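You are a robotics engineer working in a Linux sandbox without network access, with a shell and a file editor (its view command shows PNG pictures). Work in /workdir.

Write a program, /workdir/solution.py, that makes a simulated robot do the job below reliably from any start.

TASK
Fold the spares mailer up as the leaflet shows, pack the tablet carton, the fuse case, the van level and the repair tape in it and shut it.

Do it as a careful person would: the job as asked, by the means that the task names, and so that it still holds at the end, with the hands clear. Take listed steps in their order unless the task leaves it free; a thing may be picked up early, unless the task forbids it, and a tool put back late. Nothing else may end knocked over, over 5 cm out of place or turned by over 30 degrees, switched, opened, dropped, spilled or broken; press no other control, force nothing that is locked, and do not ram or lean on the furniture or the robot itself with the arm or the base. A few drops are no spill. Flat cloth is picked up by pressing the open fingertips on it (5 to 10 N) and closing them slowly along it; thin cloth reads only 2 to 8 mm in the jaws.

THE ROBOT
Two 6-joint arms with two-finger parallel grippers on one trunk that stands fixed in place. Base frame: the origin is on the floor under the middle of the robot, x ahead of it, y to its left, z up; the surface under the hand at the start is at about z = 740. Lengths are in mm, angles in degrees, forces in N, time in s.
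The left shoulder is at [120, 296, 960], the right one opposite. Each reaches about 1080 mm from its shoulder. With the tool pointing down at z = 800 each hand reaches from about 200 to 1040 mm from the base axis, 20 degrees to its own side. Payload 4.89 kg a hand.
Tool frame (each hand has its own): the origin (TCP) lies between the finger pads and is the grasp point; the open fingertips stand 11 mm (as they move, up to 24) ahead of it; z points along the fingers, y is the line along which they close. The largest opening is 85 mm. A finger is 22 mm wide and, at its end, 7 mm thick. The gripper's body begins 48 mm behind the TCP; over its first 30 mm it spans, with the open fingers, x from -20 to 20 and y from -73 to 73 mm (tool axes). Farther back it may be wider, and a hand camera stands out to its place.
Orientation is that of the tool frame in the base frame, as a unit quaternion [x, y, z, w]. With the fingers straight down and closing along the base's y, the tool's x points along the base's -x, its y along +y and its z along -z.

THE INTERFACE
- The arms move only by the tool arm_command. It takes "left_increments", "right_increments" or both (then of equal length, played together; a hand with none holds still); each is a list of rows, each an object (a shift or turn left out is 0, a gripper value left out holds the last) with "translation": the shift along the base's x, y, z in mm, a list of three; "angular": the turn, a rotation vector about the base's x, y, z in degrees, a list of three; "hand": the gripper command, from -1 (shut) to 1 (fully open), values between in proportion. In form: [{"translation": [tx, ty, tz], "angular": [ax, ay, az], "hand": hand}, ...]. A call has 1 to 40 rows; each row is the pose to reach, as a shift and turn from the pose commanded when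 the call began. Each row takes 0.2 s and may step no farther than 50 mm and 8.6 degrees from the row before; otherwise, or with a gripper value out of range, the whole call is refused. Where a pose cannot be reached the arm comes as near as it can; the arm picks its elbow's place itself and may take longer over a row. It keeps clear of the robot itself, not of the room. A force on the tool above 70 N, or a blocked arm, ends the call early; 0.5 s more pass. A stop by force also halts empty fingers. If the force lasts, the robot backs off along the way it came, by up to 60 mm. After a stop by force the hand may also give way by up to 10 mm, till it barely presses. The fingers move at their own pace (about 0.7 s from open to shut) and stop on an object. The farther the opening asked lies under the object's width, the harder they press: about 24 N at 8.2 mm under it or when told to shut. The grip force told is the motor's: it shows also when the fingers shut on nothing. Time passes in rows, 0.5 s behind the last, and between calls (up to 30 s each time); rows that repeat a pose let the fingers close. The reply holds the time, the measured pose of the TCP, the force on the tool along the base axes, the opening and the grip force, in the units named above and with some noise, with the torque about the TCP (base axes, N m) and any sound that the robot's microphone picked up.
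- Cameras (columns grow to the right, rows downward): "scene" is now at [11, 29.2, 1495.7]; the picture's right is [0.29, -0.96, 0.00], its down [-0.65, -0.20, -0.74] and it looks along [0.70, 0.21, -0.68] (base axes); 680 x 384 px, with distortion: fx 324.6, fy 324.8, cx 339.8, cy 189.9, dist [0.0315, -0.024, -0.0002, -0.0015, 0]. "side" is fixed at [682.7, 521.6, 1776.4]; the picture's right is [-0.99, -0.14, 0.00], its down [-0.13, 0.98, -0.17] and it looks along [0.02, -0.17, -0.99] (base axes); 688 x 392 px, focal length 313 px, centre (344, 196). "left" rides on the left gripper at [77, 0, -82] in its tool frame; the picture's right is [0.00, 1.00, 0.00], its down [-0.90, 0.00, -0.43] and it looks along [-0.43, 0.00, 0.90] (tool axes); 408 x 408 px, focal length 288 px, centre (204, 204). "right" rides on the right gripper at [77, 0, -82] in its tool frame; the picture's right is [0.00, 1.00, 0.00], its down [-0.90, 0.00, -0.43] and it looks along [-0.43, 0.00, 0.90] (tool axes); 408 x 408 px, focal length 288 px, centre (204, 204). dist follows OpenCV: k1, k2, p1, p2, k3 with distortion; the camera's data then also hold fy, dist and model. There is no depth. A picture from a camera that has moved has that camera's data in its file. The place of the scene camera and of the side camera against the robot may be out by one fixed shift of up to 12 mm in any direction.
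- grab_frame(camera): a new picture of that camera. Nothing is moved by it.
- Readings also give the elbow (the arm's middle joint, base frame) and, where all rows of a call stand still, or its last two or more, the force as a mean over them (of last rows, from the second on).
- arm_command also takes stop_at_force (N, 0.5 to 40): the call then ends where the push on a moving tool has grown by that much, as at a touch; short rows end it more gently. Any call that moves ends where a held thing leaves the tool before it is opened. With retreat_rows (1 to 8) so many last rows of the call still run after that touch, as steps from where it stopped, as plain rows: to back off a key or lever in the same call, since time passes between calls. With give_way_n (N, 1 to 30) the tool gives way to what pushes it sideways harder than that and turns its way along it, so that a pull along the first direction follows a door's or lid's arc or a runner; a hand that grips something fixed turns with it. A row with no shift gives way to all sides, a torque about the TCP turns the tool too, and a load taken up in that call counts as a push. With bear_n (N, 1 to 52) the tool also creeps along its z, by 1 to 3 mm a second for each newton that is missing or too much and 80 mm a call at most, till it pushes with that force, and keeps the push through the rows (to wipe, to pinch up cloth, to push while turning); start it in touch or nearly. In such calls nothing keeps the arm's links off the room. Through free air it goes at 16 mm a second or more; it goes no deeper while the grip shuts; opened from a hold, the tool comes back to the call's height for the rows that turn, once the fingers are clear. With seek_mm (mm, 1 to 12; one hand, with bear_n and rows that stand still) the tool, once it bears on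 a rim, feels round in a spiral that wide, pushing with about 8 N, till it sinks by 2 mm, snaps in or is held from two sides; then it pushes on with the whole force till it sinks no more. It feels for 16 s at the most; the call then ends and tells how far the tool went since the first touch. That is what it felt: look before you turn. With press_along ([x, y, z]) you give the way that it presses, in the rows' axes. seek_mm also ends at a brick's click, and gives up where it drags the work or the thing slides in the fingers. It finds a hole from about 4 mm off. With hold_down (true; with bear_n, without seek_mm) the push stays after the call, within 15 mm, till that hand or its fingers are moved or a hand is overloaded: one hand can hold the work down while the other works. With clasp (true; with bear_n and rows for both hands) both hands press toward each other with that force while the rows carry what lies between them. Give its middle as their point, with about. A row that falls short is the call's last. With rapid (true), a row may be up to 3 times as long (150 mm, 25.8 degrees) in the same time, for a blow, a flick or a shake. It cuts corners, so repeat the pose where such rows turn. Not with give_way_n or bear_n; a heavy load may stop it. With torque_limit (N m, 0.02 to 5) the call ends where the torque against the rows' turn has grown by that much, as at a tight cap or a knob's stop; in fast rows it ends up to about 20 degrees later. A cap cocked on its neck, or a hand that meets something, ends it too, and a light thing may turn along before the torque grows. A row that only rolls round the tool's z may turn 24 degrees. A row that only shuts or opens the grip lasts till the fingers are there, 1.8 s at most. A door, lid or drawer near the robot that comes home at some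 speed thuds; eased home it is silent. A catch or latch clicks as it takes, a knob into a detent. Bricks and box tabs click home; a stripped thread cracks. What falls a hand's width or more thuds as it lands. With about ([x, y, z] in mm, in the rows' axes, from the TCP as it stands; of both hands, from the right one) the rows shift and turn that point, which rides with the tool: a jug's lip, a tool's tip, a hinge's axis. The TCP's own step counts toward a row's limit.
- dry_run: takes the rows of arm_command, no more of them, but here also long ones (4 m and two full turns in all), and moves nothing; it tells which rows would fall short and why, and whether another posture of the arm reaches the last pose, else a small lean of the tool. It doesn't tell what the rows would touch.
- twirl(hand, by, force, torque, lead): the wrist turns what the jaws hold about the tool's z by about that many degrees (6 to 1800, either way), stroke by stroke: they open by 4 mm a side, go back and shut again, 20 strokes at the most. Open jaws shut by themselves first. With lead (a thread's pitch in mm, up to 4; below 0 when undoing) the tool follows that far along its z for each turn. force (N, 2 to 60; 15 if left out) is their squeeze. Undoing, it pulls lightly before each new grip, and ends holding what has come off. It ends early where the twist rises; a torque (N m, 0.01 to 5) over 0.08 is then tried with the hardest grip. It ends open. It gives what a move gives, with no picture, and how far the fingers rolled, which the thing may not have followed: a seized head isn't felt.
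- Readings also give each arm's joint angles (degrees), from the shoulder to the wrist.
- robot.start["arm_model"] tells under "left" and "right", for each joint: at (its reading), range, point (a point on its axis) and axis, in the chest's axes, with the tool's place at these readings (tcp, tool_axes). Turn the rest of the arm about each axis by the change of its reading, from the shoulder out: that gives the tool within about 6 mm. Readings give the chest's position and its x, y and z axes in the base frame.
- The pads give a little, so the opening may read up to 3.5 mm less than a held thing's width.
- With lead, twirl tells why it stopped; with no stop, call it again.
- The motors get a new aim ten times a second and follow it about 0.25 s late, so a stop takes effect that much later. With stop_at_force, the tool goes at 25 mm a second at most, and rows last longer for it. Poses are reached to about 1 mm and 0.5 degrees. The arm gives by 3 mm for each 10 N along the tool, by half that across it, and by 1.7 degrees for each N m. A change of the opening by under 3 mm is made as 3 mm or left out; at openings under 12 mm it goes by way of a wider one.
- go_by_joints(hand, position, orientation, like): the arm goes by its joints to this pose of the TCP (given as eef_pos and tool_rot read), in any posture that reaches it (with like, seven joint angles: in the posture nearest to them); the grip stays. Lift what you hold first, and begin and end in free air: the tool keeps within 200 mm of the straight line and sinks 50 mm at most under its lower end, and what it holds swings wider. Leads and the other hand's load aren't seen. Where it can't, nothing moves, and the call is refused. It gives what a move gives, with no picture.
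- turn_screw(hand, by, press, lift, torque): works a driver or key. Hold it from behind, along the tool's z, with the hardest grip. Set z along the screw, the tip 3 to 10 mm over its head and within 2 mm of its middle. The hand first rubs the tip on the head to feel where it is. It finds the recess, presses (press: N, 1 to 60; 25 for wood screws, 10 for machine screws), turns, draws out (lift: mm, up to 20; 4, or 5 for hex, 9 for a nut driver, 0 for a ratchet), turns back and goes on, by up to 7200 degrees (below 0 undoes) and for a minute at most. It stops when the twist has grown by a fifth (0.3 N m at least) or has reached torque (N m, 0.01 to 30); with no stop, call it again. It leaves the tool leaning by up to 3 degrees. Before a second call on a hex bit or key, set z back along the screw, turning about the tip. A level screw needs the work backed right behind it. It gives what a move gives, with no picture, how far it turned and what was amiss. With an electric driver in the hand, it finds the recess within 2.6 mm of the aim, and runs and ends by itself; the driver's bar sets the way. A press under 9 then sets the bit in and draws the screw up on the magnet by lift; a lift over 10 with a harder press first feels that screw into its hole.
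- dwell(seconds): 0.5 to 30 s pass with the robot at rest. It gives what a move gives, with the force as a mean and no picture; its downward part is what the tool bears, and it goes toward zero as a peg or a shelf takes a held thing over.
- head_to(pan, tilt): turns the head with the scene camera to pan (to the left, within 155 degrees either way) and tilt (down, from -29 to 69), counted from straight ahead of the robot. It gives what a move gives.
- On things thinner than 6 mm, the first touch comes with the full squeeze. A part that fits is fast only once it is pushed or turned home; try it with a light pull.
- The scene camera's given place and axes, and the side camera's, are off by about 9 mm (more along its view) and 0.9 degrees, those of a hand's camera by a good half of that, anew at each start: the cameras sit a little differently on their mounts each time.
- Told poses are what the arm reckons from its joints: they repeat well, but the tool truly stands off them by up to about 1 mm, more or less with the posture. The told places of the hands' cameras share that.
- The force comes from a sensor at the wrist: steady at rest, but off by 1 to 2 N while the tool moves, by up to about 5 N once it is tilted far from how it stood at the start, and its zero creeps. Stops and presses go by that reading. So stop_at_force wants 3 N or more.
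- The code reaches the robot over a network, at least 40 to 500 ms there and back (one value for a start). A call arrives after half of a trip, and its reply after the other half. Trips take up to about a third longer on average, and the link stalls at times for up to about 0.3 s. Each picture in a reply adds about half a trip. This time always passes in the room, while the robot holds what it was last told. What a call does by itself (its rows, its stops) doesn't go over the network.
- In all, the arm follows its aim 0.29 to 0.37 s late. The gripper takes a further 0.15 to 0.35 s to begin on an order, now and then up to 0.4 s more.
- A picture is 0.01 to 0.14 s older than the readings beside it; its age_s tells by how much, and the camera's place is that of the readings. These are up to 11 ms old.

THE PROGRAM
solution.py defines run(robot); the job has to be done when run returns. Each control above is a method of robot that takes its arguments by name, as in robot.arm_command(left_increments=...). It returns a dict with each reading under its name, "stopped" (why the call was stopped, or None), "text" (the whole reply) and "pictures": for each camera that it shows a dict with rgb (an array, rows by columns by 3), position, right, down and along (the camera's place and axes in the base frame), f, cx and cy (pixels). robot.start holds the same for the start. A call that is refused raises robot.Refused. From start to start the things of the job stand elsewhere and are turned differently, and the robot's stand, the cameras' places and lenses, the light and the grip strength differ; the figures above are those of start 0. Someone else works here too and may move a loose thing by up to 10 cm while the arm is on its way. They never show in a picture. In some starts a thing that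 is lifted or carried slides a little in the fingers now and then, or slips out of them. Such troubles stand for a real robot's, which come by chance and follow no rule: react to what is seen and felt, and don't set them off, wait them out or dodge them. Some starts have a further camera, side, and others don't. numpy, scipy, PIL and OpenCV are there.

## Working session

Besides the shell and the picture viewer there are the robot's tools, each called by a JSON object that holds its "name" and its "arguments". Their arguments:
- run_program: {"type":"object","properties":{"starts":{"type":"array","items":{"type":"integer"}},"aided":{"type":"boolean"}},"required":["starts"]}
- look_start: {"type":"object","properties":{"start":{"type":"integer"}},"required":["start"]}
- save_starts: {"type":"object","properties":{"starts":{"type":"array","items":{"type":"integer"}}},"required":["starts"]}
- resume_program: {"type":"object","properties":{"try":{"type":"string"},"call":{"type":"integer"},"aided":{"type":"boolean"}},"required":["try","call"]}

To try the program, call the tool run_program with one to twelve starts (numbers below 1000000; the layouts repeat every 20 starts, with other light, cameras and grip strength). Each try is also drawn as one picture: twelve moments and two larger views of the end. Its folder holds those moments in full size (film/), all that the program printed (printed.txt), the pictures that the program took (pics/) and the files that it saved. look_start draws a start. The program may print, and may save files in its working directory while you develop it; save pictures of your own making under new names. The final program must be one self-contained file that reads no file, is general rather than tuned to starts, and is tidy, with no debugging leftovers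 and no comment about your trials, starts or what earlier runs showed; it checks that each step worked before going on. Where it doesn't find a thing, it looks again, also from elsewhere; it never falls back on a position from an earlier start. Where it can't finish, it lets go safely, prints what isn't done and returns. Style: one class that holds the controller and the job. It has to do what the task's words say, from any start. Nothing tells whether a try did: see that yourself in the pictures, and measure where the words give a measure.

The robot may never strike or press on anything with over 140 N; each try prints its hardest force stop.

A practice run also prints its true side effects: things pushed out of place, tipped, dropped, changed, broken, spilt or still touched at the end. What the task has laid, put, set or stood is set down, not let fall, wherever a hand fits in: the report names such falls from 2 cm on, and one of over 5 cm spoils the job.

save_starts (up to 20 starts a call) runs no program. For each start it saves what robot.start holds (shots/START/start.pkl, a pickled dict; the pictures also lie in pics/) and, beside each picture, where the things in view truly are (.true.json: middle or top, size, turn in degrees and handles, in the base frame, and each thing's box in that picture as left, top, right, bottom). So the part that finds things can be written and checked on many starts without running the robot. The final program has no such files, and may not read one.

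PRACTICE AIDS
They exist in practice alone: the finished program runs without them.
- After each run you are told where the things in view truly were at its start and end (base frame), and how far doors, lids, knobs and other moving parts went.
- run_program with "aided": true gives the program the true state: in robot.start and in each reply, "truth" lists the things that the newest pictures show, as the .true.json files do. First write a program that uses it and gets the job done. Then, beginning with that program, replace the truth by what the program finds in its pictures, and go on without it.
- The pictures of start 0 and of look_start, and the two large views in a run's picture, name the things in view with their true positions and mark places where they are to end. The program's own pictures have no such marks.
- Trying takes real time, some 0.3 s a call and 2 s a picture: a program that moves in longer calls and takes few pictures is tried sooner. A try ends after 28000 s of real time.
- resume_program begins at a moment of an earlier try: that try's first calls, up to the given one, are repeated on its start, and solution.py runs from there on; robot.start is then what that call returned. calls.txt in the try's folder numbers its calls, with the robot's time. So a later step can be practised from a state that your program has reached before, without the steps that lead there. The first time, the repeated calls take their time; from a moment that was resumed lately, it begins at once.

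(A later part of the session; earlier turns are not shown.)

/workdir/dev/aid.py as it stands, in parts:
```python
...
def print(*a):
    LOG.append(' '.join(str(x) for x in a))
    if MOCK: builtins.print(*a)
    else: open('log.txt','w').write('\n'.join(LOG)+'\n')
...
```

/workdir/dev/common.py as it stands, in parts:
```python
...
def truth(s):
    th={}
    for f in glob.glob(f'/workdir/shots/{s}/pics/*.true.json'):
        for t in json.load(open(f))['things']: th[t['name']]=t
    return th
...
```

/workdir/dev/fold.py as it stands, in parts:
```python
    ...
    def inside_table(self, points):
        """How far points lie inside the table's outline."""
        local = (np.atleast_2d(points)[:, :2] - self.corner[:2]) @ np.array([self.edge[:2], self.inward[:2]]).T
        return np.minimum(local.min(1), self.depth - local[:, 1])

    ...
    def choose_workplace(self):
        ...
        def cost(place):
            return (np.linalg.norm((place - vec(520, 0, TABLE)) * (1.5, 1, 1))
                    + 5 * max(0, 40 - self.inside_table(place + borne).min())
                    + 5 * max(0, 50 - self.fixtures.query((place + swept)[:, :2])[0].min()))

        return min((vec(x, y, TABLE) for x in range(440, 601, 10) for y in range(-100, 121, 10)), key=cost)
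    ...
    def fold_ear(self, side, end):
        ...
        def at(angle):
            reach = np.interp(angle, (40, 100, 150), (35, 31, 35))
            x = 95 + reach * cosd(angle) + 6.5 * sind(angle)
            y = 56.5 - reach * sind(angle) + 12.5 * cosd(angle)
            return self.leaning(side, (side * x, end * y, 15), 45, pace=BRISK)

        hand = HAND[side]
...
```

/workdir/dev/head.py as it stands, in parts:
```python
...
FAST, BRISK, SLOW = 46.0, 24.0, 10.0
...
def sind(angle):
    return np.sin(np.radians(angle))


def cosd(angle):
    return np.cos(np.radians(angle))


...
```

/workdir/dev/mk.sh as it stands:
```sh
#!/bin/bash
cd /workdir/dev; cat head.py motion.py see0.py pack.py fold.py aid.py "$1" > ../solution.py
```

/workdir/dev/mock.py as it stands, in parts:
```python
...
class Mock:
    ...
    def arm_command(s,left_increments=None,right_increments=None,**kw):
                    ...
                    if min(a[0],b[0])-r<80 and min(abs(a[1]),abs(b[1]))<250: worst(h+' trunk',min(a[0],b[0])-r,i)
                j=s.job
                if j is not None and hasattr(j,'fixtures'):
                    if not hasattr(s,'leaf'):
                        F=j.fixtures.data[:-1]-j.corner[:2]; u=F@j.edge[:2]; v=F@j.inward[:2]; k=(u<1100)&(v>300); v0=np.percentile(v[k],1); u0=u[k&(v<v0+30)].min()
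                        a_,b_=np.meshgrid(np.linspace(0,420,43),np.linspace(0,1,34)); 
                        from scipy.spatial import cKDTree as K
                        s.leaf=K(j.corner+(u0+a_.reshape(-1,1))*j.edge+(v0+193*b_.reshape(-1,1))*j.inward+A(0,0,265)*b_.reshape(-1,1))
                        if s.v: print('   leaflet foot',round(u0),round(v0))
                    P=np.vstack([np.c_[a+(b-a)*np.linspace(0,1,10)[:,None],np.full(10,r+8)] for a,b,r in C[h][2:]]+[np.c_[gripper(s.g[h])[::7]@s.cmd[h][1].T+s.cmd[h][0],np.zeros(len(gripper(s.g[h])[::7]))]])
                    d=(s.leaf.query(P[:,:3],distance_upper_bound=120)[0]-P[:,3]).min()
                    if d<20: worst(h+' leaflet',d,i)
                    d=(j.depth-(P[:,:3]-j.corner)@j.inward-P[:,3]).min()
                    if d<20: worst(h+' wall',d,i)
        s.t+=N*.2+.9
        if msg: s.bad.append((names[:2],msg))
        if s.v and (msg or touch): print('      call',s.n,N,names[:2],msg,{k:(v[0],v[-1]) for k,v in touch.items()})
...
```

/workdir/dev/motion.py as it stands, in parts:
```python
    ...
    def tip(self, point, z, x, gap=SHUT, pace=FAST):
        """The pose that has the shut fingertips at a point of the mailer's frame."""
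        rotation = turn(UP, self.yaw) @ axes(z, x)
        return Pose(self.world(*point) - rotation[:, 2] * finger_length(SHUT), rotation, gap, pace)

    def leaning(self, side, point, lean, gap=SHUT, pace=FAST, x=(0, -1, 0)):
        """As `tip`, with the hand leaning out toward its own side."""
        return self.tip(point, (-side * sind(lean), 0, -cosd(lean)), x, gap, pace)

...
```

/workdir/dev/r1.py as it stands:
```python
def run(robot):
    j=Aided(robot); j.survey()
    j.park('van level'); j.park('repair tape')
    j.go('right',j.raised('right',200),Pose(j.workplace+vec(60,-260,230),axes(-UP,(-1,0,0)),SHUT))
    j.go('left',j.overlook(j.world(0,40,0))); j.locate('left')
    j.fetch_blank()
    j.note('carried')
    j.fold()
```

```bash
cd /workdir/dev; cat geo.py; cat common.py mont.py; ls /workdir /workdir/runs /workdir/shots /workdir/start0 /workdir/start0/pics
```

```text
import numpy as np, pickle, cv2
from scipy.spatial.transform import Rotation as Rot
from PIL import Image
from base import A,unit,rz,rot,frame
np.set_printoptions(suppress=True,precision=1,linewidth=160)
START=pickle.load(open('/workdir/shots/0/start.pkl','rb'))
class Arm:
    def __init__(s,h,st=START):
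        m=st['arm_model'][h]; i=[0,1,3,4,5,6]
        s.q0=A(m['at'])[i]; s.lim=A(m['range'])[i]; s.pt=A(m['point'])[i]+A(0,0,960); s.ax=A(m['axis'])[i]; s.ax/=np.linalg.norm(s.ax,axis=1)[:,None]
        s.tcp=A(m['tcp'])+A(0,0,960); s.R=Rot.from_matrix(A(m['tool_axes']).T).as_matrix()
    def fk(s,q):
        R=np.eye(3); t=np.zeros(3); P=[];X=[]
        Rs=Rot.from_rotvec(s.ax*np.radians(q-s.q0)[:,None]).as_matrix()
        for p,a,r in zip(s.pt,s.ax,Rs):
            P.append(R@p+t); X.append(R@a); t=R@(p-r@p)+t; R=R@r
        return R@s.tcp+t,R@s.R,np.array(P),np.array(X)
    def ik(s,p,R,q,n=30):
        q=q.copy()
        for _ in range(n):
            t,T,P,X=s.fk(q); e=np.r_[p-t,200*Rot.from_matrix(R@T.T).as_rotvec()]
            if np.linalg.norm(e)<.05: break
            J=np.vstack([np.cross(X,t-P).T,200*X.T]); d=np.degrees(J.T@np.linalg.solve(J@J.T+25*np.eye(6),e))
            q=np.clip(q+d*min(1,15/abs(d).max()),s.lim[:,0],s.lim[:,1])
        return q,np.linalg.norm(e)
    def capsules(s,q):
        t,T,P,X=s.fk(q); sh=P[1]; ax=X[1]; sg=np.sign((P[2]-P[1])@ax)
        el=P[2]; w1=P[3]; w2=P[4]; w3=P[5]; el2=el+ax*((w1-el)@ax)
        return [(sh,el,58),(el,el2,58),(el2,w1,45),(w1-unit(w2-w1)*10,w2,42),(w2-unit(w3-w2)*45,w3,42),(w3-T[:,2]*140,t-T[:,2]*100,42)]
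def tiplen(g): return 24.3-13.3*(g/85)**2.1
def boxpts(lo,hi,h=3):
    g=[np.linspace(a,b,max(2,int(np.ceil((b-a)/h))+1)) for a,b in zip(lo,hi)]
    P=np.stack(np.meshgrid(*g,indexing='ij'),-1).reshape(-1,3)
    return P[((P==A(lo))|(P==A(hi))).any(1)]
def link(a,b,r,w,h=3):
    a,b=A(a),A(b); L=np.linalg.norm(b-a); u=(b-a)/L
    P=boxpts((-w,-r*.7,-r),(w,L+r*.7,r),h)
    return np.c_[P[:,0],a[0]+u[0]*P[:,1]-u[1]*P[:,2],a[1]+u[1]*P[:,1]+u[0]*P[:,2]]
_c={}
def gripper(g):
    g=round(g)
    if g in _c: return _c[g]
    L=tiplen(g); y=g/2
    kn=A(y+25,L-50); el=A(62+4*g/85,-71-10*g/85)
    F=[boxpts((-11,y,L-38),(11,y+6.3,L),2),boxpts((-7.5,y+6,L-42),(7.5,y+13.5,L-7),2.5),link((y+7.5,L-45),kn,6.5,13),link(kn,el,6.5,17,4),link((y+7.5,L-45),(13,-78),6.5,19,4),link(el,(31,-84),6,10,4)]
    F=np.vstack(F); F=np.vstack([F,F*A(1,-1,1)])
    B=[boxpts((-17,-18,-80),(17,18,-56),5)]
    for z in range(-68,-200,-6):
        a=np.linspace(0,2*np.pi,36,endpoint=False); r=min(39,22+(-68-z)*.8); B.append(np.c_[r*np.cos(a),r*np.sin(a),a*0+z])
    C=boxpts((-14,-17,-34),(14,17,0),4)@np.array([[.9026,0,.4305],[0,1,0],[-.4305,0,.9026]])+A(77,0,-82)
    _c[g]=np.vstack([F]+B+[C,boxpts((35,-6,-125),(75,6,-105),5)]); return _c[g]
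def hand(p,R,g): return gripper(g)@R.T+p
# panel: parent, pivot(x,y), outward direction, outline
def mir(P): return [(-x,y) for x,y in P]
def sym(P): return P+mir(P)[::-1]
PAN={'base':(None,(0,0),(0,0),sym([(98.2,-56.5),(98.2,56.5)])),
 'front':('base',(0,-56.5),(0,-1),sym([(95,-56.5),(95,-114.5)])),
 'back':('base',(0,56.5),(0,1),sym([(95,56.5),(95,114.8)])),
 'lid':('back',(0,114.8),(0,1),sym([(87,114.8),(87,224.2)])),
 'tuck':('lid',(0,224.2),(0,1),sym([(84,224.2),(84,255),(78,270),(64,276)]))}
for s_,n in ((1,'R'),(-1,'L')):
    f=(lambda P:P) if s_>0 else mir
    ear=[(95,59.5),(145,59.5),(145,100),(122,113),(95,113)]
    PAN['fe'+n]=('front',(95*s_,0),(s_,0),f([(x,-y) for x,y in ear])); PAN['be'+n]=('back',(95*s_,0),(s_,0),f(ear))
    PAN['out'+n]=('base',(98.2*s_,0),(s_,0),f([(98.2,-58),(156.3,-58),(156.3,58),(98.2,58)]))
    PAN['top'+n]=('out'+n,(156.3*s_,0),(s_,0),f([(156.3,-55),(163.1,-55),(163.1,55),(156.3,55)]))
    PAN['in'+n]=('top'+n,(163.1*s_,0),(s_,0),f([(163.1,-54),(220,-52),(220,52),(163.1,54)]))
    PAN['wing'+n]=('lid',(87*s_,0),(s_,0),f([(87,118),(103,123),(118,138),(135,166),(135,206),(87,218)]))
def panels(ang):
    T={}
    for n,(par,pv,out,P) in PAN.items():
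        if par is None: T[n]=(np.eye(3),np.zeros(3)); continue
        r=rot(np.cross((*out,0),(0,0,1)),ang.get(n,0)); p=A(*pv,1.5); R,t=T[par]
        T[n]=(R@r,R@(p-r@p)+t)
    return T
def pdist(pts,ang,names=None):
    out={}
    for n,(R,t) in panels(ang).items():
        if names and n not in names: continue
        q=(pts-t)@R; P=A(PAN[n][3]); E=np.roll(P,-1,0)-P
        N=np.c_[E[:,1],-E[:,0]]/np.linalg.norm(E,axis=1)[:,None]
        if N[0]@(P[0]-P.mean(0))<0: N=-N
        d=(q[:,:2]@N.T-(N*P).sum(1)).max(1); z=abs(q[:,2]-1.5)-1.5
        out[n]=float((np.hypot(np.maximum(d,0),np.maximum(z,0))+np.minimum(np.maximum(d,z),0)).min())
    return out
def near(pts,ang,lim=8):
    d=pdist(pts,ang); d['table']=pts[:,2].min(); return {k:round(float(v),1) for k,v in d.items() if v<lim}
def tip(point,z,x,g=0):
    R=frame(z,x); return A(point)-R[:,2]*tiplen(g),R,g
def draw(ang,hands,views=((0,-1,.05),(1,0,.05),(0,-.01,1)),S=1.0):
    ims=[]
    for v in views:
        v=unit(v); r=unit(np.cross((0,0,1),v)); u=np.cross(v,r); im=np.full((400,460,3),255,np.uint8)
        pr=lambda P:np.c_[230+S*(P-A(0,30,90))@r,200-S*(P-A(0,30,90))@u].astype(np.int32)
        for H,col in zip(hands,((200,60,60),(60,60,220))):
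            for a,b in pr(H):
                if 0<=a<460 and 0<=b<400: im[b,a]=col
        for n,(R,t) in panels(ang).items():
            P=A(PAN[n][3]); cv2.polylines(im,[pr(np.c_[P,np.full(len(P),1.5)]@R.T+t)],True,(0,120,0),1,cv2.LINE_AA)
        ims.append(im)
    return np.hstack(ims)
import numpy as np, cv2, json, glob, pickle
from PIL import Image
def project(p,P):
    P=np.asarray(P,float); d=P-np.array(p['position'])
    z=d@np.array(p['along']); zz=np.where(z>1,z,1)
    x=d@np.array(p['right'])/zz; y=d@np.array(p['down'])/zz
    ok=z>1
    if 'dist' in p:
        k1,k2,p1,p2,k3=p['dist']; r2=x*x+y*y; ok=ok&(r2<2.0)
        g=1+k1*r2+k2*r2**2+k3*r2**3
        x,y=x*g+2*p1*x*y+p2*(r2+2*x*x), y*g+p1*(r2+2*y*y)+2*p2*x*y
    u=p['f']*x+p['cx']; v=p.get('fy',p['f'])*y+p['cy']
    return np.where(ok,u,-1e4),np.where(ok,v,-1e4)
def truth(s):
    th={}
    for f in glob.glob(f'/workdir/shots/{s}/pics/*.true.json'):
        for t in json.load(open(f))['things']: th[t['name']]=t
    return th
def load(path):
    p=json.load(open(path.replace('.png','.json'))); p['rgb']=np.array(Image.open(path).convert('RGB')); return p
import sys,glob
from PIL import Image, ImageDraw
# mont.py rundir pattern cols size [from to]
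d=sorted(glob.glob(f'/workdir/runs/{sys.argv[1]}*'))[-1]
fs=sorted(glob.glob(d+'/'+sys.argv[2]+'.png'))
fs=[f for f in fs if '/000_' not in f]
cols=int(sys.argv[3]); W=int(sys.argv[4])
if len(sys.argv)>5: fs=fs[int(sys.argv[5]):int(sys.argv[6])]
ims=[Image.open(f).convert('RGB') for f in fs]
ims=[i.resize((W,int(i.height*W/i.width)),Image.LANCZOS) for i in ims]
H=max(i.height for i in ims)
M=Image.new('RGB',(W*min(cols,len(ims)),H*((len(ims)+cols-1)//cols)))
for k,(i,f) in enumerate(zip(ims,fs)):
    ImageDraw.Draw(i).text((4,4),f.split('/')[-1],fill=(255,255,0)); M.paste(i,(k%cols*W,k//cols*H))
M.save('/tmp/m.png'); print(len(fs))
/workdir:
dev
pics
runs
shots
solution.py
start0
sum.py

/workdir/runs:
002_start4
003_start4
004_start4
005_start4
006_start4
007_start4
008_start4
009_start4
010_start4
011_start4
011_start6
011_start9
012_start14
013_start17
014_start0
014_start17
014_start4
015_start4

/workdir/shots:
0
1
10
11
12
13
14
15
16
17
18
19
2
3
4
5
6
7
8
9

/workdir/start0:
pics

/workdir/start0/pics:
000_left.json
000_left.png
000_right.json
000_right.png
000_scene.json
000_scene.png
000_side.json
000_side.png
```

View /workdir/start0/pics/000_scene.png

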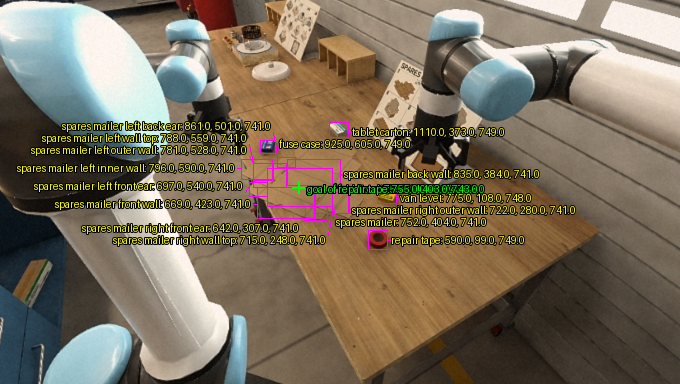

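```bash
cd /workdir; ls pics runs/002_start4 runs/002_start4/pics | head -60; cat runs/015_start4/log.txt | tail -40
```

```text
pics:

runs/002_start4:
calls.txt
film
film.png
leaf0.png
leaf1.png
leaf2.png
leaf3.png
leaf4.png
leaf5.png
pics
printed.txt
solution.py

runs/002_start4/pics:
000_left.json
000_left.png
000_right.json
000_right.png
000_scene.json
000_scene.png
000_side.json
000_side.png
002_right.json
002_right.png
005_right.json
005_right.png
007_right.json
007_right.png
009_right.json
009_right.png
012_right.json
012_right.png
014_right.json
014_right.png
5 t148 back down: off [0. 0. 1.] 0 tilt 0 lwt=1 liw=1 lfe=-1 back=130 lid=1 lw=-6 | L [-3. -2. 25.] 0.0 R [ 1. -0.  2.] 0.0
8 t156 back pressed: off [-0. -1.  1.] 0 tilt 0 lwt=1 liw=1 lfe=-1 lbe=-7 back=139 lw=-6 rbe=-7 lid=1 | L [-3. -2. 25.] 0.0 R [ 4. -2.  4.] 0.0
10 t166 locate: off [-0. -1.  2.] 0 tilt 0 lwt=1 liw=1 lfe=-1 lw=-6 front=83 back=80 tuck=1 | L [-2. -2. 25.] 0.0 R [ 0. -0. -0.] 0.0
13 t174 front pinched: off [0. 0. 2.] 0 tilt 0 lwt=1 liw=1 front=90 lfe=-1 rfe=-1 back=80 | L [-2. -2. 25.] 0.0 R [-0.  0.  0.] 2.9
17 t187 back ear: off [0. 0. 2.] 0 tilt 0 front=90 rfe=-1 liw=1 lwt=1 lfe=-1 lbe=75 lw=-6 back=75 | L [ 1. -1.  1.] 0.0 R [-0. -0. -0.] 2.9
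20 t199 locate: off [0. 0. 2.] 0 tilt 0 front=90 rfe=-1 back=74 lfe=78 | L [ 0. -0. -0.] 0.0 R [-0. -0. -0.] 2.9
21 t199 ears: off [0. 0. 2.] 0 tilt 0 front=90 rfe=-1 back=74 lfe=78 | L [ 0. -0. -0.] 0.0 R [-0. -0. -0.] 2.9
23 t203 tipped: off [ 1. -0. 20.] 0 tilt 8 front=85 liw=1 rfe=-1 lwt=1 row=2 back=74 rwt=2 lfe=78 | L [ 0. -1. -0.] 0.0 R [-0. -0. -0.] 2.9
27 t207 under: off [ 1. -0.  1.] 0 tilt 0 liw=6 front=90 lwt=7 rfe=-1 low=12 lfe=78 lbe=72 back=74 rwt=1 | L [ 1. -0.  0.] 0.0 R [-2. -2.  8.] 2.9
29 t212 side 10: off [ 1. -1.  2.] 0 tilt 0 liw=5 front=90 lwt=6 rfe=-1 low=84 lw=-6 lbe=87 lfe=89 back=73 | L [ 1. -0.  1.] 0.0 R [-2. -1.  6.] 2.9
31 t214 side 15: off [ 1. -0.  1.] 0 tilt 0 lwt=46 liw=14 front=90 low=90 lbe=95 lfe=90 rfe=-1 lw=-6 back=73 | L [ 0. -1.  4.] 47.9 R [ 0. -2.  3.] 3.2
33 t217 side 19: off [-0. -1.  1.] 0 tilt 0 lwt=53 liw=56 low=90 front=90 lfe=90 lbe=98 rfe=-1 lw=-6 back=73 | L [0. 1. 4.] 53.3 R [-2. -4.  7.] 3.2
35 t220 side 23: off [-0. -1.  1.] 0 tilt 0 liw=104 lwt=38 low=89 lfe=89 lbe=89 front=90 rfe=-1 back=73 lw=-6 | L [-2. -5. 22.] 36.7 R [-0. -2.  4.] 2.9
37 t224 side 40: off [-5. -1.  1.] 1 tilt 0 liw=115 lwt=39 low=90 lfe=90 lbe=89 front=90 rfe=-1 back=75 lw=-6 | L [ -1. -16.   8.] 28.8 R [ 2. 13.  2.] 3.2
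39 t226 squeezed: off [-5. -1.  1.] 1 tilt 0 liw=116 low=90 lwt=43 lfe=90 lbe=89 front=90 rfe=-1 lw=-6 back=76 | L [-2. -7. 10.] 24.5 R [ 2. 12.  2.] 3.2
42 t233 locate: off [-1. -1.  1.] 0 tilt 0 liw=122 low=90 lwt=57 lbe=90 lfe=90 lw=-6 back=80 front=86 | L [-0. -0.  3.] 9.4 R [ 0. -1. -1.] 36.0
45 t245 back ear: off [0. 0. 1.] 0 tilt 0 liw=120 low=90 lwt=60 lbe=90 lfe=90 lw=-6 riw=1 rwt=1 back=82 front=86 | L [0. 1. 2.] 9.4 R [-1. -1. -1.] 0.0
48 t257 locate: off [0. 0. 2.] 0 tilt 0 liw=119 low=90 lwt=60 lbe=90 lfe=90 lw=-6 back=82 front=86 | L [-1.  1.  4.] 9.4 R [-0. -1. -1.] 0.0
50 t260 tipped: off [-2.  0. 14.] 0 tilt 7 liw=120 low=90 lwt=60 lbe=90 lfe=90 riw=1 lw=-6 rwt=1 back=82 front=86 | L [ 1. -0.  0.] 9.4 R [-1. -0. -1.] 0.0
54 t265 under: off [ 1. -1.  2.] 0 tilt 0 liw=119 low=90 lwt=60 riw=7 lbe=90 lfe=90 rwt=8 row=14 lw=-6 back=82 | L [1. 2. 5.] 9.4 R [-1. -1. -2.] 0.0
56 t269 side 10: off [ 1. -0.  1.] 0 tilt 0 liw=119 low=90 lwt=60 lbe=90 lfe=90 rbe=63 rfe=76 lw=-6 back=82 | L [ 1. -1.  5.] 9.4 R [-0. -1. -1.] 0.0
58 t272 side 15: off [ 1. -0.  1.] 0 tilt 0 liw=119 low=90 lwt=60 lbe=90 lfe=90 rfe=76 rbe=63 row=4 lw=-6 | L [ 0. -1.  6.] 9.4 R [-0. -1. -0.] 47.9
60 t276 side 19: off [ 1. -0.  1.] 0 tilt 0 liw=119 low=90 lwt=60 lbe=90 lfe=90 rfe=76 rbe=63 row=4 rwt=25 | L [ 1. -1.  5.] 9.4 R [-0. -1. -0.] 51.8
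62 t278 side 23: off [ 1. -0.  1.] 0 tilt 0 liw=119 low=90 lwt=60 lbe=90 lfe=90 rfe=84 rbe=63 row=4 rwt=25 | L [ 0. -1.  5.] 9.4 R [ 0. -1.  0.] 34.9
64 t281 side 40: off [ 1. -0.  1.] 0 tilt 0 liw=119 low=90 lwt=60 lbe=90 lfe=90 rfe=88 rbe=63 row=4 rwt=25 | L [ 0. -0.  5.] 9.4 R [ 0. -1. -0.] 6.8
66 t284 squeezed: off [ 1. -0.  1.] 0 tilt 0 liw=119 low=90 lwt=60 lbe=90 lfe=90 rfe=90 rbe=63 row=4 rwt=25 | L [ 0. -0.  5.] 9.4 R [ 0. -0. -0.] 2.9
71 t293 locate: off [  4. -21.   1.] 2 tilt 0 lw=-6 liw=72 lwt=33 tuck=1 lfe=82 rfe=76 low=51 lbe=79 | L [ 1. -1.  0.] 36.4 R [-0. -1. -1.] 36.0
72 t293 locate: off [0. 0. 1.] 0 tilt 0 lw=-6 liw=72 lwt=33 tuck=1 lfe=82 rfe=76 low=51 lbe=79 | L [ 1. -1.  0.] 36.4 R [-0. -1. -1.] 36.0
```

```bash
cd /workdir/runs/002_start4; python3 -c "
from PIL import Image
ims=[Image.open(f'leaf{i}.png') for i in range(6)]
print([i.size for i in ims])
W=800
ims=[i.resize((W,int(i.height*W/i.width))) for i in ims[:4]]
M=Image.new('RGB',(W*2,ims[0].height*2))
for k,i in enumerate(ims): M.paste(i,(k%2*W,k//2*ims[0].height))
M.save('/tmp/m.png')
"
```

```text
[(408, 408), (408, 408), (408, 408), (408, 408), (408, 408), (408, 408)]
```

View /tmp/m.png

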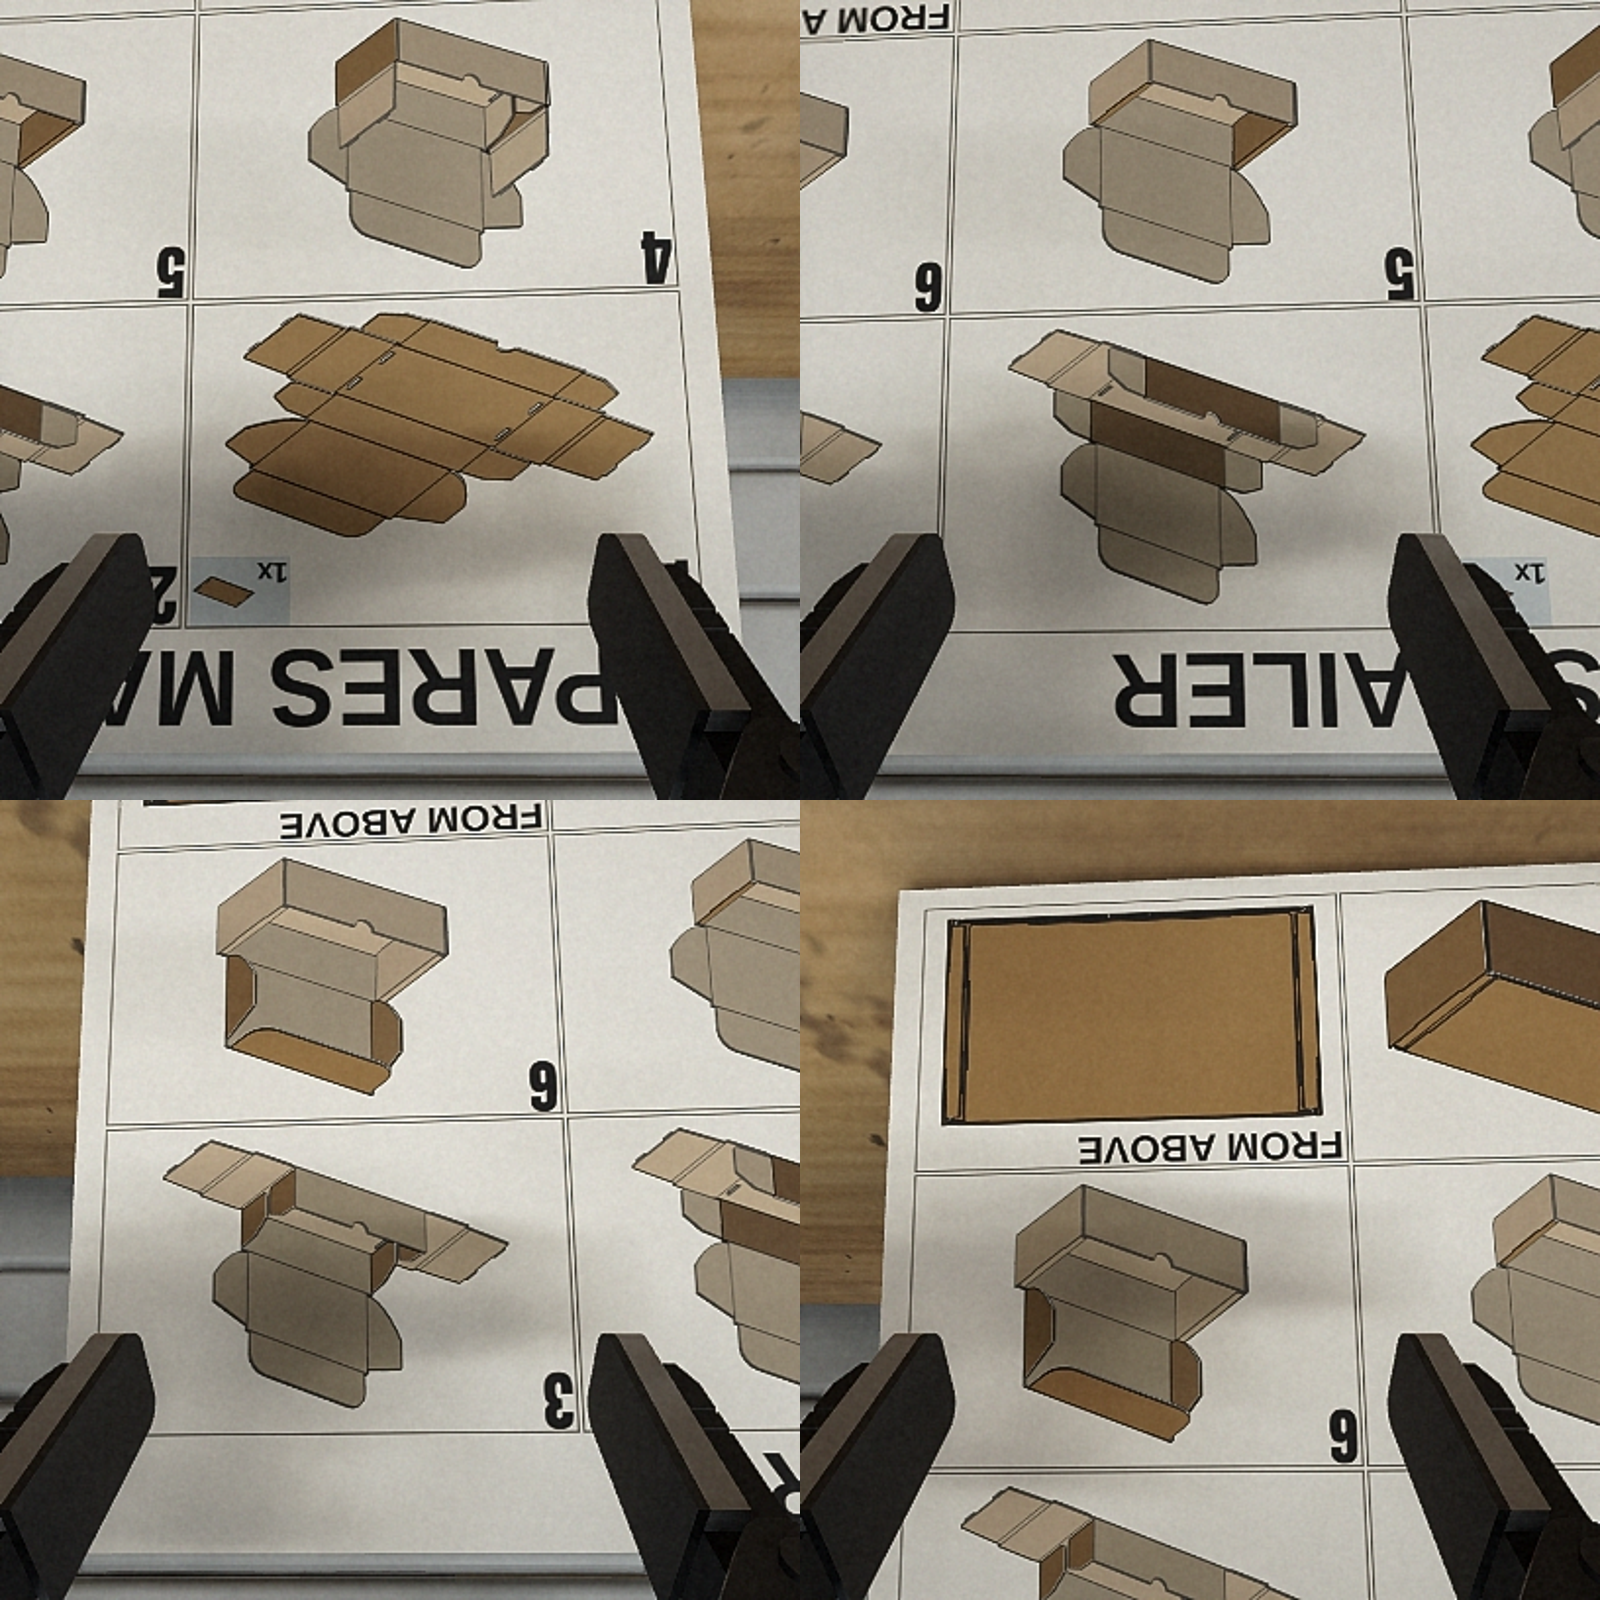

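```bash
cd /workdir/dev; python3 - <<'E'
import re
s=open('fold.py').read()
s=s.replace('''            return self.leaning(side, (side * x, end * y, 15), 45, pace=BRISK)
''','''            skew = np.interp(angle, (50, 140), (0, 32)) * (end > 0)
            return self.tip((side * x, end * y, 15), (-side * cosd(skew), sind(skew), -1), (0, -1, 0), pace=BRISK)
''')
s=s.replace('''                    + 5 * max(0, 40 - self.inside_table(place + borne).min())
''','''                    + 5 * max(0, 40 - self.inside_table(place + borne).min())
                    + 3 * max(0, 620 - self.depth + (place - self.corner) @ self.inward)
''')
open('fold.py','w').write(s)
s=open('mock.py').read()
print(s.count('leaflet foot'))
E
./mk.sh r1.py; python3 mock.py 2 4 17 2>&1 | cut -c1-260; python3 - <<'E'
import sys; sys.path.insert(0,'/workdir/dev')
from common import *
for n in range(20):
    t=truth(n); print(n,[ (k,[round(x) for x in v['centre']],round(v['yaw'])) for k,v in t.items() if 'now' not in v and 'centre' in v and k not in('spares mailer',)][:8])
E
```

```text
1
== start 4
table [206.6 270.9 740. ] 0.5 824.0 work [460.  70. 740.]
   leaflet foot 678 389
      call 2 12 ['pick:319', 'park:338'] {'right trunk': (65.0, 7)} {}
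      call 5 20 ['park:342'] {'right trunk': (78.7, 11)} {}
      call 17 2 ['touch_down:207', 'slide_out:413'] {'left table': (0.1, 1)} {'l:base': (0, 1)}
   STOP 21 stopped in row 2: touch
      call 18 26 ['slide_out:415', 'fetch_blank:445'] {'left table': (0.1, 25)} {'l:base': (0, 16), 'l:front': (13, 25)}
      call 21 1 ['pinch_overhang:437', 'fetch_blank:446'] {} {'l:front': (0, 0)}
      call 23 27 ['carry:399', 'fetch_blank:450'] {} {'l:front': (24, 26)}
      call 24 11 ['crease_front_wall:459', 'fold:575'] {} {'l:front': (0, 6)}
      call 25 17 ['crease_front_wall:462', 'fold:575'] {} {'l:front': (6, 16)}
      call 27 28 ['fold_ear:477', 'fold:578'] {'hands': (22.1, 27)} {'r:feR': (9, 27), 'r:front': (27, 27)}
      call 28 9 ['fold_ear:481', 'fold:578'] {'hands': (14.9, 5)} {}
      call 32 1 ['pinch_front_wall:491', 'fold:581'] {} {'r:front': (0, 0)}
      call 33 28 ['fold_ear:477', 'fold:582'] {} {'l:feL': (9, 27), 'l:front': (27, 27)}
      call 35 25 ['raise_back_wall:511', 'fold:583'] {} {'r:front': (0, 4)}
      call 39 10 ['raise_back_wall:520', 'fold:583'] {} {'r:front': (0, 9)}
      call 42 28 ['fold_ear:477', 'fold:586'] {} {'r:beR': (9, 15), 'r:wingR': (15, 15), 'r:feR': (22, 27)}
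      call 43 10 ['fold_ear:481', 'fold:586'] {} {'r:feR': (0, 3)}
      call 44 10 ['roll_side_wall:552', 'fold:587'] {} {'l:back': (0, 9), 'l:beL': (0, 9), 'l:lid': (1, 9)}
      call 45 5 ['roll_side_wall:555', 'fold:587'] {} {'r:inR': (2, 3)}
      call 46 2 ['roll_side_wall:557', 'fold:587'] {} {'l:back': (0, 1), 'l:beL': (0, 1)}
      call 50 4 ['roll_side_wall:561', 'fold:587'] {} {'r:feR': (1, 3), 'r:beR': (1, 3)}
      call 51 8 ['roll_side_wall:561', 'fold:587'] {} {'r:feR': (0, 7), 'r:beR': (0, 7)}
      call 52 1 ['roll_side_wall:563', 'fold:587'] {} {'r:feR': (0, 0), 'r:beR': (0, 0)}
      call 55 28 ['fold_ear:477', 'fold:590'] {} {'l:beL': (9, 15), 'l:wingL': (15, 15), 'l:feL': (22, 27)}
      call 56 10 ['fold_ear:481', 'fold:590'] {} {'l:feL': (0, 3)}
      call 57 10 ['roll_side_wall:552', 'fold:591'] {} {'r:feR': (0, 9), 'r:beR': (0, 9), 'r:outR': (0, 9), 'r:topR': (0, 9), 'r:inR': (0, 9)}
      call 58 5 ['roll_side_wall:555', 'fold:591'] {} {'l:inL': (2, 3)}
      call 59 3 ['roll_side_wall:557', 'fold:591'] {} {'r:feR': (0, 2), 'r:beR': (0, 2), 'r:outR': (0, 2), 'r:topR': (0, 2), 'r:inR': (0, 2)}
      call 63 4 ['roll_side_wall:561', 'fold:591'] {} {'l:feL': (1, 3), 'l:beL': (1, 3)}
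      call 64 8 ['roll_side_wall:561', 'fold:591'] {} {'l:feL': (0, 7), 'l:beL': (0, 7)}
      call 65 1 ['roll_side_wall:563', 'fold:591'] {} {'l:feL': (0, 0), 'l:beL': (0, 0)}
calls 69 t 230
== start 17
table [220.4  56.6 740. ] 45.0 816.0 work [500.  60. 740.]
   leaflet foot 517 464
      call 17 2 ['touch_down:207', 'slide_out:413'] {'left table': (0.1, 1)} {'l:base': (0, 1)}
   STOP 21 stopped in row 2: touch
      call 18 27 ['slide_out:415', 'fetch_blank:445'] {'left table': (0.1, 26)} {'l:base': (0, 15), 'l:front': (12, 26)}
      call 20 9 ['slide_out:412', 'fetch_blank:445'] {} {'l:base': (8, 8)}
      call 21 2 ['touch_down:207', 'slide_out:413'] {'left table': (-0.0, 1)} {'l:base': (0, 1)}
   STOP 25 stopped in row 2: touch
      call 22 8 ['slide_out:415', 'fetch_blank:445'] {'left table': (-0.0, 7)} {'l:base': (0, 7)}
      call 25 1 ['pinch_overhang:437', 'fetch_blank:446'] {} {'l:front': (0, 0)}
      call 27 23 ['carry:399', 'fetch_blank:450'] {} {'l:front': (20, 22)}
      call 28 11 ['crease_front_wall:459', 'fold:575'] {} {'l:front': (0, 6)}
      call 29 17 ['crease_front_wall:462', 'fold:575'] {} {'l:front': (6, 16)}
      call 31 28 ['fold_ear:477', 'fold:578'] {'hands': (22.2, 27)} {'r:feR': (9, 27), 'r:front': (27, 27)}
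      call 32 9 ['fold_ear:481', 'fold:578'] {'hands': (15.2, 5)} {}
      call 36 1 ['pinch_front_wall:491', 'fold:581'] {} {'r:front': (0, 0)}
      call 37 28 ['fold_ear:477', 'fold:582'] {} {'l:feL': (9, 27), 'l:front': (27, 27)}
      call 39 25 ['raise_back_wall:511', 'fold:583'] {} {'r:front': (0, 4)}
      call 43 10 ['raise_back_wall:520', 'fold:583'] {} {'r:front': (0, 9)}
      call 46 28 ['fold_ear:477', 'fold:586'] {} {'r:beR': (9, 15), 'r:wingR': (15, 15), 'r:feR': (22, 27)}
      call 47 10 ['fold_ear:481', 'fold:586'] {} {'r:feR': (0, 3)}
      call 48 10 ['roll_side_wall:552', 'fold:587'] {} {'l:back': (0, 9), 'l:beL': (0, 9), 'l:lid': (1, 9)}
      call 49 5 ['roll_side_wall:555', 'fold:587'] {} {'r:inR': (2, 3)}
      call 50 2 ['roll_side_wall:557', 'fold:587'] {} {'l:back': (0, 1), 'l:beL': (0, 1)}
      call 54 4 ['roll_side_wall:561', 'fold:587'] {} {'r:feR': (1, 3), 'r:beR': (1, 3)}
      call 55 8 ['roll_side_wall:561', 'fold:587'] {} {'r:feR': (0, 7), 'r:beR': (0, 7)}
      call 56 1 ['roll_side_wall:563', 'fold:587'] {} {'r:feR': (0, 0), 'r:beR': (0, 0)}
      call 59 28 ['fold_ear:477', 'fold:590'] {} {'l:beL': (9, 15), 'l:wingL': (15, 15), 'l:feL': (22, 27)}
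      call 60 10 ['fold_ear:481', 'fold:590'] {} {'l:feL': (0, 3)}
      call 61 10 ['roll_side_wall:552', 'fold:591'] {} {'r:feR': (0, 9), 'r:beR': (0, 9), 'r:outR': (0, 9), 'r:topR': (0, 9), 'r:inR': (0, 9)}
      call 62 5 ['roll_side_wall:555', 'fold:591'] {} {'l:inL': (2, 3)}
      call 63 3 ['roll_side_wall:557', 'fold:591'] {} {'r:feR': (0, 2), 'r:beR': (0, 2), 'r:outR': (0, 2), 'r:topR': (0, 2), 'r:inR': (0, 2)}
      call 67 4 ['roll_side_wall:561', 'fold:591'] {} {'l:feL': (1, 3), 'l:beL': (1, 3)}
      call 68 8 ['roll_side_wall:561', 'fold:591'] {} {'l:feL': (0, 7), 'l:beL': (0, 7)}
      call 69 1 ['roll_side_wall:563', 'fold:591'] {} {'l:feL': (0, 0), 'l:beL': (0, 0)}
calls 73 t 236
0 [('tablet carton', [1110, 373, 749], -134), ('fuse case', [925, 605, 749], 14), ('van level', [775, 108, 748], 84), ('repair tape', [590, 99, 749], 19)]
1 [('tablet carton', [1003, 648, 749], 34), ('fuse case', [1089, 455, 749], 41), ('van level', [657, 154, 748], 85), ('repair tape', [651, 17, 749], -153)]
2 [('tablet carton', [1099, 363, 749], -91), ('fuse case', [1061, 462, 749], 27), ('van level', [583, 65, 748], 17), ('repair tape', [775, 46, 749], -178)]
3 [('tablet carton', [1092, 431, 749], -130), ('fuse case', [918, 428, 749], -116), ('van level', [601, 60, 748], -62), ('repair tape', [793, 46, 749], 62)]
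4 [('tablet carton', [1025, -16, 749], 1), ('fuse case', [1059, 198, 749], 129), ('van level', [467, 126, 748], -37), ('repair tape', [583, -121, 749], -21), ('leaflet', [740, -310, 873], -178)]
5 [('tablet carton', [1018, 423, 749], 132), ('fuse case', [1097, 458, 749], 133), ('van level', [542, 133, 748], -18), ('repair tape', [844, -36, 749], 134)]
6 [('tablet carton', [1019, -23, 749], -120), ('fuse case', [1080, 147, 749], -123), ('van level', [421, -6, 748], -75), ('repair tape', [610, -25, 749], 78)]
7 [('tablet carton', [1058, 505, 749], 104), ('fuse case', [946, 470, 749], 47), ('van level', [572, 169, 748], 68), ('repair tape', [718, 73, 749], 24)]
8 [('tablet carton', [1061, 354, 749], -23), ('fuse case', [1060, 580, 749], 15), ('van level', [687, -17, 748], -139), ('repair tape', [698, 125, 749], -50)]
9 [('tablet carton', [1004, 180, 749], -24), ('fuse case', [1061, -79, 749], -175), ('van level', [503, 43, 748], 131), ('repair tape', [486, -49, 749], 37), ('leaflet', [881, -301, 873], -178)]
10 [('tablet carton', [1077, 454, 749], 84), ('fuse case', [995, 547, 749], 28), ('van level', [706, 51, 748], -101), ('repair tape', [844, 96, 749], 54)]
11 [('tablet carton', [960, 550, 749], 116), ('fuse case', [1102, 439, 749], -43), ('van level', [673, 100, 748], -49), ('repair tape', [510, 144, 749], -160)]
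12 [('tablet carton', [1072, 454, 749], 25), ('fuse case', [1083, 255, 749], 1), ('van level', [727, -150, 748], -89), ('repair tape', [923, -89, 749], 7)]
13 [('tablet carton', [1043, 483, 749], 106), ('fuse case', [1078, 326, 749], 37), ('van level', [488, 84, 748], 152), ('repair tape', [719, 77, 749], 112)]
14 [('tablet carton', [951, 621, 749], -82), ('fuse case', [1100, 469, 749], 57), ('van level', [649, 77, 748], -46), ('repair tape', [755, 73, 749], -153)]
15 [('tablet carton', [1112, 329, 749], -57), ('fuse case', [1079, 444, 749], 111), ('van level', [540, 170, 748], -157), ('repair tape', [679, 101, 749], 10)]
16 [('tablet carton', [1091, 482, 749], 138), ('fuse case', [1001, 438, 749], 145), ('van level', [554, 102, 748], 16), ('repair tape', [698, 98, 749], -28)]
17 [('tablet carton', [1057, 529, 749], -178), ('fuse case', [998, 443, 749], -21), ('van level', [627, 31, 748], 151), ('repair tape', [529, 146, 749], 33)]
18 [('tablet carton', [1091, 542, 749], 160), ('fuse case', [975, 464, 749], -152), ('van level', [549, 110, 748], 58), ('repair tape', [659, -9, 749], -1)]
19 [('tablet carton', [1063, 534, 749], -140), ('fuse case', [1020, 415, 749], -99), ('van level', [682, 41, 748], -113), ('repair tape', [790, 48, 749], -45)]
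```

{"name": "run_program", "arguments": {"starts": [4,17], "aided": true}}

```text
start 4: the program ran to its end; ended at 300 s after 125 calls; force stops 0; side effects: none; picture: runs/016_start4/film.png
truly, at the start (base frame, mm): spares mailer middle [779.0, 151.0, 741.0], turned -173.0 degrees; tablet carton middle [1025.0, -16.0, 749.0], turned 1.0 degrees; spares mailer inside top [779.0, 147.0, 743.0], turned -173.0 degrees; fuse case middle [1059.0, 198.0, 749.0], turned 129.0 degrees; van level middle [467.0, 126.0, 748.0], turned -37.0 degrees; repair tape middle [583.0, -121.0, 749.0], turned -21.0 degrees; spares mailer right front ear middle [649.0, 220.0, 741.0], turned to -0.0 degrees (shut 90.0, open 0.0); leaflet middle [740.0, -310.0, 873.0], turned -178.0 degrees; spares mailer right lid wing middle [692.0, -31.0, 741.0], turned to 0.0 degrees (shut 90.0, open 0.0); spares mailer front wall middle [768.0, 236.0, 741.0], turned to 0.0 degrees (shut 90.0, open 0.0); spares mailer right outer wall middle [652.0, 136.0, 741.0], turned to -0.0 degrees (shut 90.0, open 0.0); spares mailer right wall top middle [620.0, 132.0, 741.0], turned to 0.0 degrees (shut 90.0, open 0.0); spares mailer right back ear middle [670.0, 53.0, 741.0], turned to 0.0 degrees (shut 90.0, open 0.0); spares mailer right inner wall middle [588.0, 128.0, 741.0], turned to 0.0 degrees (shut 90.0, open 0.0); spares mailer tuck flap middle [810.0, -96.0, 741.0], turned to -0.0 degrees (shut 90.0, open 0.0); spares mailer lid middle [800.0, -17.0, 741.0], turned to -0.0 degrees (shut 90.0, open 0.0)
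truly, at the end (base frame, mm): spares mailer middle [458.0, 71.0, 741.0], turned -91.0 degrees; tablet carton middle [1025.0, -16.0, 749.0], turned 1.0 degrees; spares mailer inside top [462.0, 71.0, 743.0], turned -91.0 degrees; fuse case middle [1059.0, 198.0, 749.0], turned 129.0 degrees; van level middle [300.0, -180.0, 748.0], turned -135.0 degrees; repair tape middle [780.0, -340.0, 749.0], turned -44.0 degrees; spares mailer left inner wall middle [460.0, 180.0, 806.0], turned to 63.7 degrees (shut 90.0, open 0.0); spares mailer right inner wall middle [456.0, -38.0, 804.0], turned to 69.3 degrees (shut 90.0, open 0.0); spares mailer left wall top middle [461.0, 205.0, 790.0], turned to 38.4 degrees (shut 90.0, open 0.0); spares mailer right wall top middle [456.0, -65.0, 790.0], turned to 37.5 degrees (shut 90.0, open 0.0); spares mailer left front ear middle [425.0, 166.0, 772.0], turned to 89.3 degrees (shut 90.0, open 0.0); spares mailer right front ear middle [421.0, -25.0, 772.0], turned to 87.4 degrees (shut 90.0, open 0.0); spares mailer left outer wall middle [461.0, 187.0, 764.0], turned to 51.2 degrees (shut 90.0, open 0.0); spares mailer right outer wall middle [456.0, -46.0, 764.0], turned to 50.6 degrees (shut 90.0, open 0.0); spares mailer left back ear middle [518.0, 168.0, 779.0], turned to 82.5 degrees (shut 90.0, open 0.0); spares mailer right back ear middle [515.0, -27.0, 779.0], turned to 87.0 degrees (shut 90.0, open 0.0)
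truly, parts that move: spares mailer right front ear turns from 90 (shut) to 0 (open) degrees: -0 at the start, -12.7 to 168.6 on the way, 87.4 at the end; spares mailer right lid wing turns from 90 (shut) to 0 (open) degrees: 0 at the start, 0 to 0.9 on the way, 0.8 at the end; spares mailer front wall turns from 90 (shut) to 0 (open) degrees: 0 at the start, 0 to 142.4 on the way, 82.5 at the end; spares mailer right outer wall turns from 90 (shut) to 0 (open) degrees: -0 at the start, -0 to 90.5 on the way, 50.6 at the end; spares mailer right wall top turns from 90 (shut) to 0 (open) degrees: 0 at the start, 0 to 74.3 on the way, 37.5 at the end; spares mailer right back ear turns from 90 (shut) to 0 (open) degrees: 0 at the start, 0 to 158.8 on the way, 87 at the end; spares mailer right inner wall turns from 90 (shut) to 0 (open) degrees: 0 at the start, 0 to 118.5 on the way, 69.3 at the end; spares mailer tuck flap turns from 90 (shut) to 0 (open) degrees: -0 at the start, -0 to -0 on the way, -0 at the end

start 17: the program ran to its end; ended at 315 s after 131 calls; force stops 0; side effects: none; picture: runs/016_start17/film.png
truly, at the start (base frame, mm): spares mailer middle [769.0, 400.0, 741.0], turned -130.0 degrees; tablet carton middle [1057.0, 529.0, 749.0], turned -178.0 degrees; spares mailer inside top [772.0, 398.0, 743.0], turned -130.0 degrees; fuse case middle [998.0, 443.0, 749.0], turned -21.0 degrees; van level middle [627.0, 31.0, 748.0], turned 151.0 degrees; repair tape middle [529.0, 146.0, 749.0], turned 33.0 degrees; spares mailer right front ear middle [627.0, 363.0, 741.0], turned to -0.0 degrees (shut 90.0, open 0.0); spares mailer front wall middle [703.0, 455.0, 741.0], turned to 0.0 degrees (shut 90.0, open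 0.0); spares mailer right inner wall middle [645.0, 253.0, 741.0], turned to 0.0 degrees (shut 90.0, open 0.0); spares mailer right wall top middle [666.0, 278.0, 741.0], turned to 0.0 degrees (shut 90.0, open 0.0); spares mailer left front ear middle [781.0, 546.0, 741.0], turned to -0.0 degrees (shut 90.0, open 0.0); spares mailer right back ear middle [756.0, 254.0, 741.0], turned to 0.0 degrees (shut 90.0, open 0.0); spares mailer right outer wall middle [687.0, 303.0, 741.0], turned to -0.0 degrees (shut 90.0, open 0.0); spares mailer right lid wing middle [829.0, 208.0, 741.0], turned to 0.0 degrees (shut 90.0, open 0.0)
truly, at the end (base frame, mm): spares mailer middle [496.0, 58.0, 741.0], turned -92.0 degrees; tablet carton middle [1057.0, 529.0, 749.0], turned -178.0 degrees; spares mailer inside top [500.0, 58.0, 743.0], turned -92.0 degrees; fuse case middle [998.0, 443.0, 749.0], turned -21.0 degrees; van level middle [659.0, -201.0, 748.0], turned -160.0 degrees; repair tape middle [781.0, -220.0, 749.0], turned -1.0 degrees; spares mailer right inner wall middle [493.0, -51.0, 804.0], turned to 63.2 degrees (shut 90.0, open 0.0); spares mailer left inner wall middle [499.0, 167.0, 806.0], turned to 62.8 degrees (shut 90.0, open 0.0); spares mailer right wall top middle [492.0, -77.0, 790.0], turned to 43.6 degrees (shut 90.0, open 0.0); spares mailer left wall top middle [500.0, 193.0, 790.0], turned to 40.2 degrees (shut 90.0, open 0.0); spares mailer right front ear middle [458.0, -37.0, 772.0], turned to 87.6 degrees (shut 90.0, open 0.0); spares mailer left front ear middle [463.0, 154.0, 772.0], turned to 89.4 degrees (shut 90.0, open 0.0); spares mailer right outer wall middle [492.0, -59.0, 764.0], turned to 50.1 degrees (shut 90.0, open 0.0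); spares mailer left outer wall middle [499.0, 175.0, 764.0], turned to 51.1 degrees (shut 90.0, open 0.0); spares mailer right back ear middle [551.0, -40.0, 779.0], turned to 87.1 degrees (shut 90.0, open 0.0); spares mailer left back ear middle [557.0, 154.0, 779.0], turned to 82.6 degrees (shut 90.0, open 0.0)
truly, parts that move: spares mailer right front ear turns from 90 (shut) to 0 (open) degrees: -0 at the start, -12.7 to 167.7 on the way, 87.6 at the end; spares mailer front wall turns from 90 (shut) to 0 (open) degrees: 0 at the start, 0 to 142.4 on the way, 82.6 at the end; spares mailer right inner wall turns from 90 (shut) to 0 (open) degrees: 0 at the start, 0 to 111.7 on the way, 63.2 at the end; spares mailer right wall top turns from 90 (shut) to 0 (open) degrees: 0 at the start, 0 to 82.4 on the way, 43.6 at the end; spares mailer left front ear turns from 90 (shut) to 0 (open) degrees: -0 at the start, -12.7 to 162.1 on the way, 89.4 at the end; spares mailer right back ear turns from 90 (shut) to 0 (open) degrees: 0 at the start, 0 to 161.1 on the way, 87.1 at the end; spares mailer right outer wall turns from 90 (shut) to 0 (open) degrees: -0 at the start, -0 to 90.6 on the way, 50.1 at the end; spares mailer right lid wing turns from 90 (shut) to 0 (open) degrees: 0 at the start, 0 to 1.4 on the way, 1.3 at the end
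```

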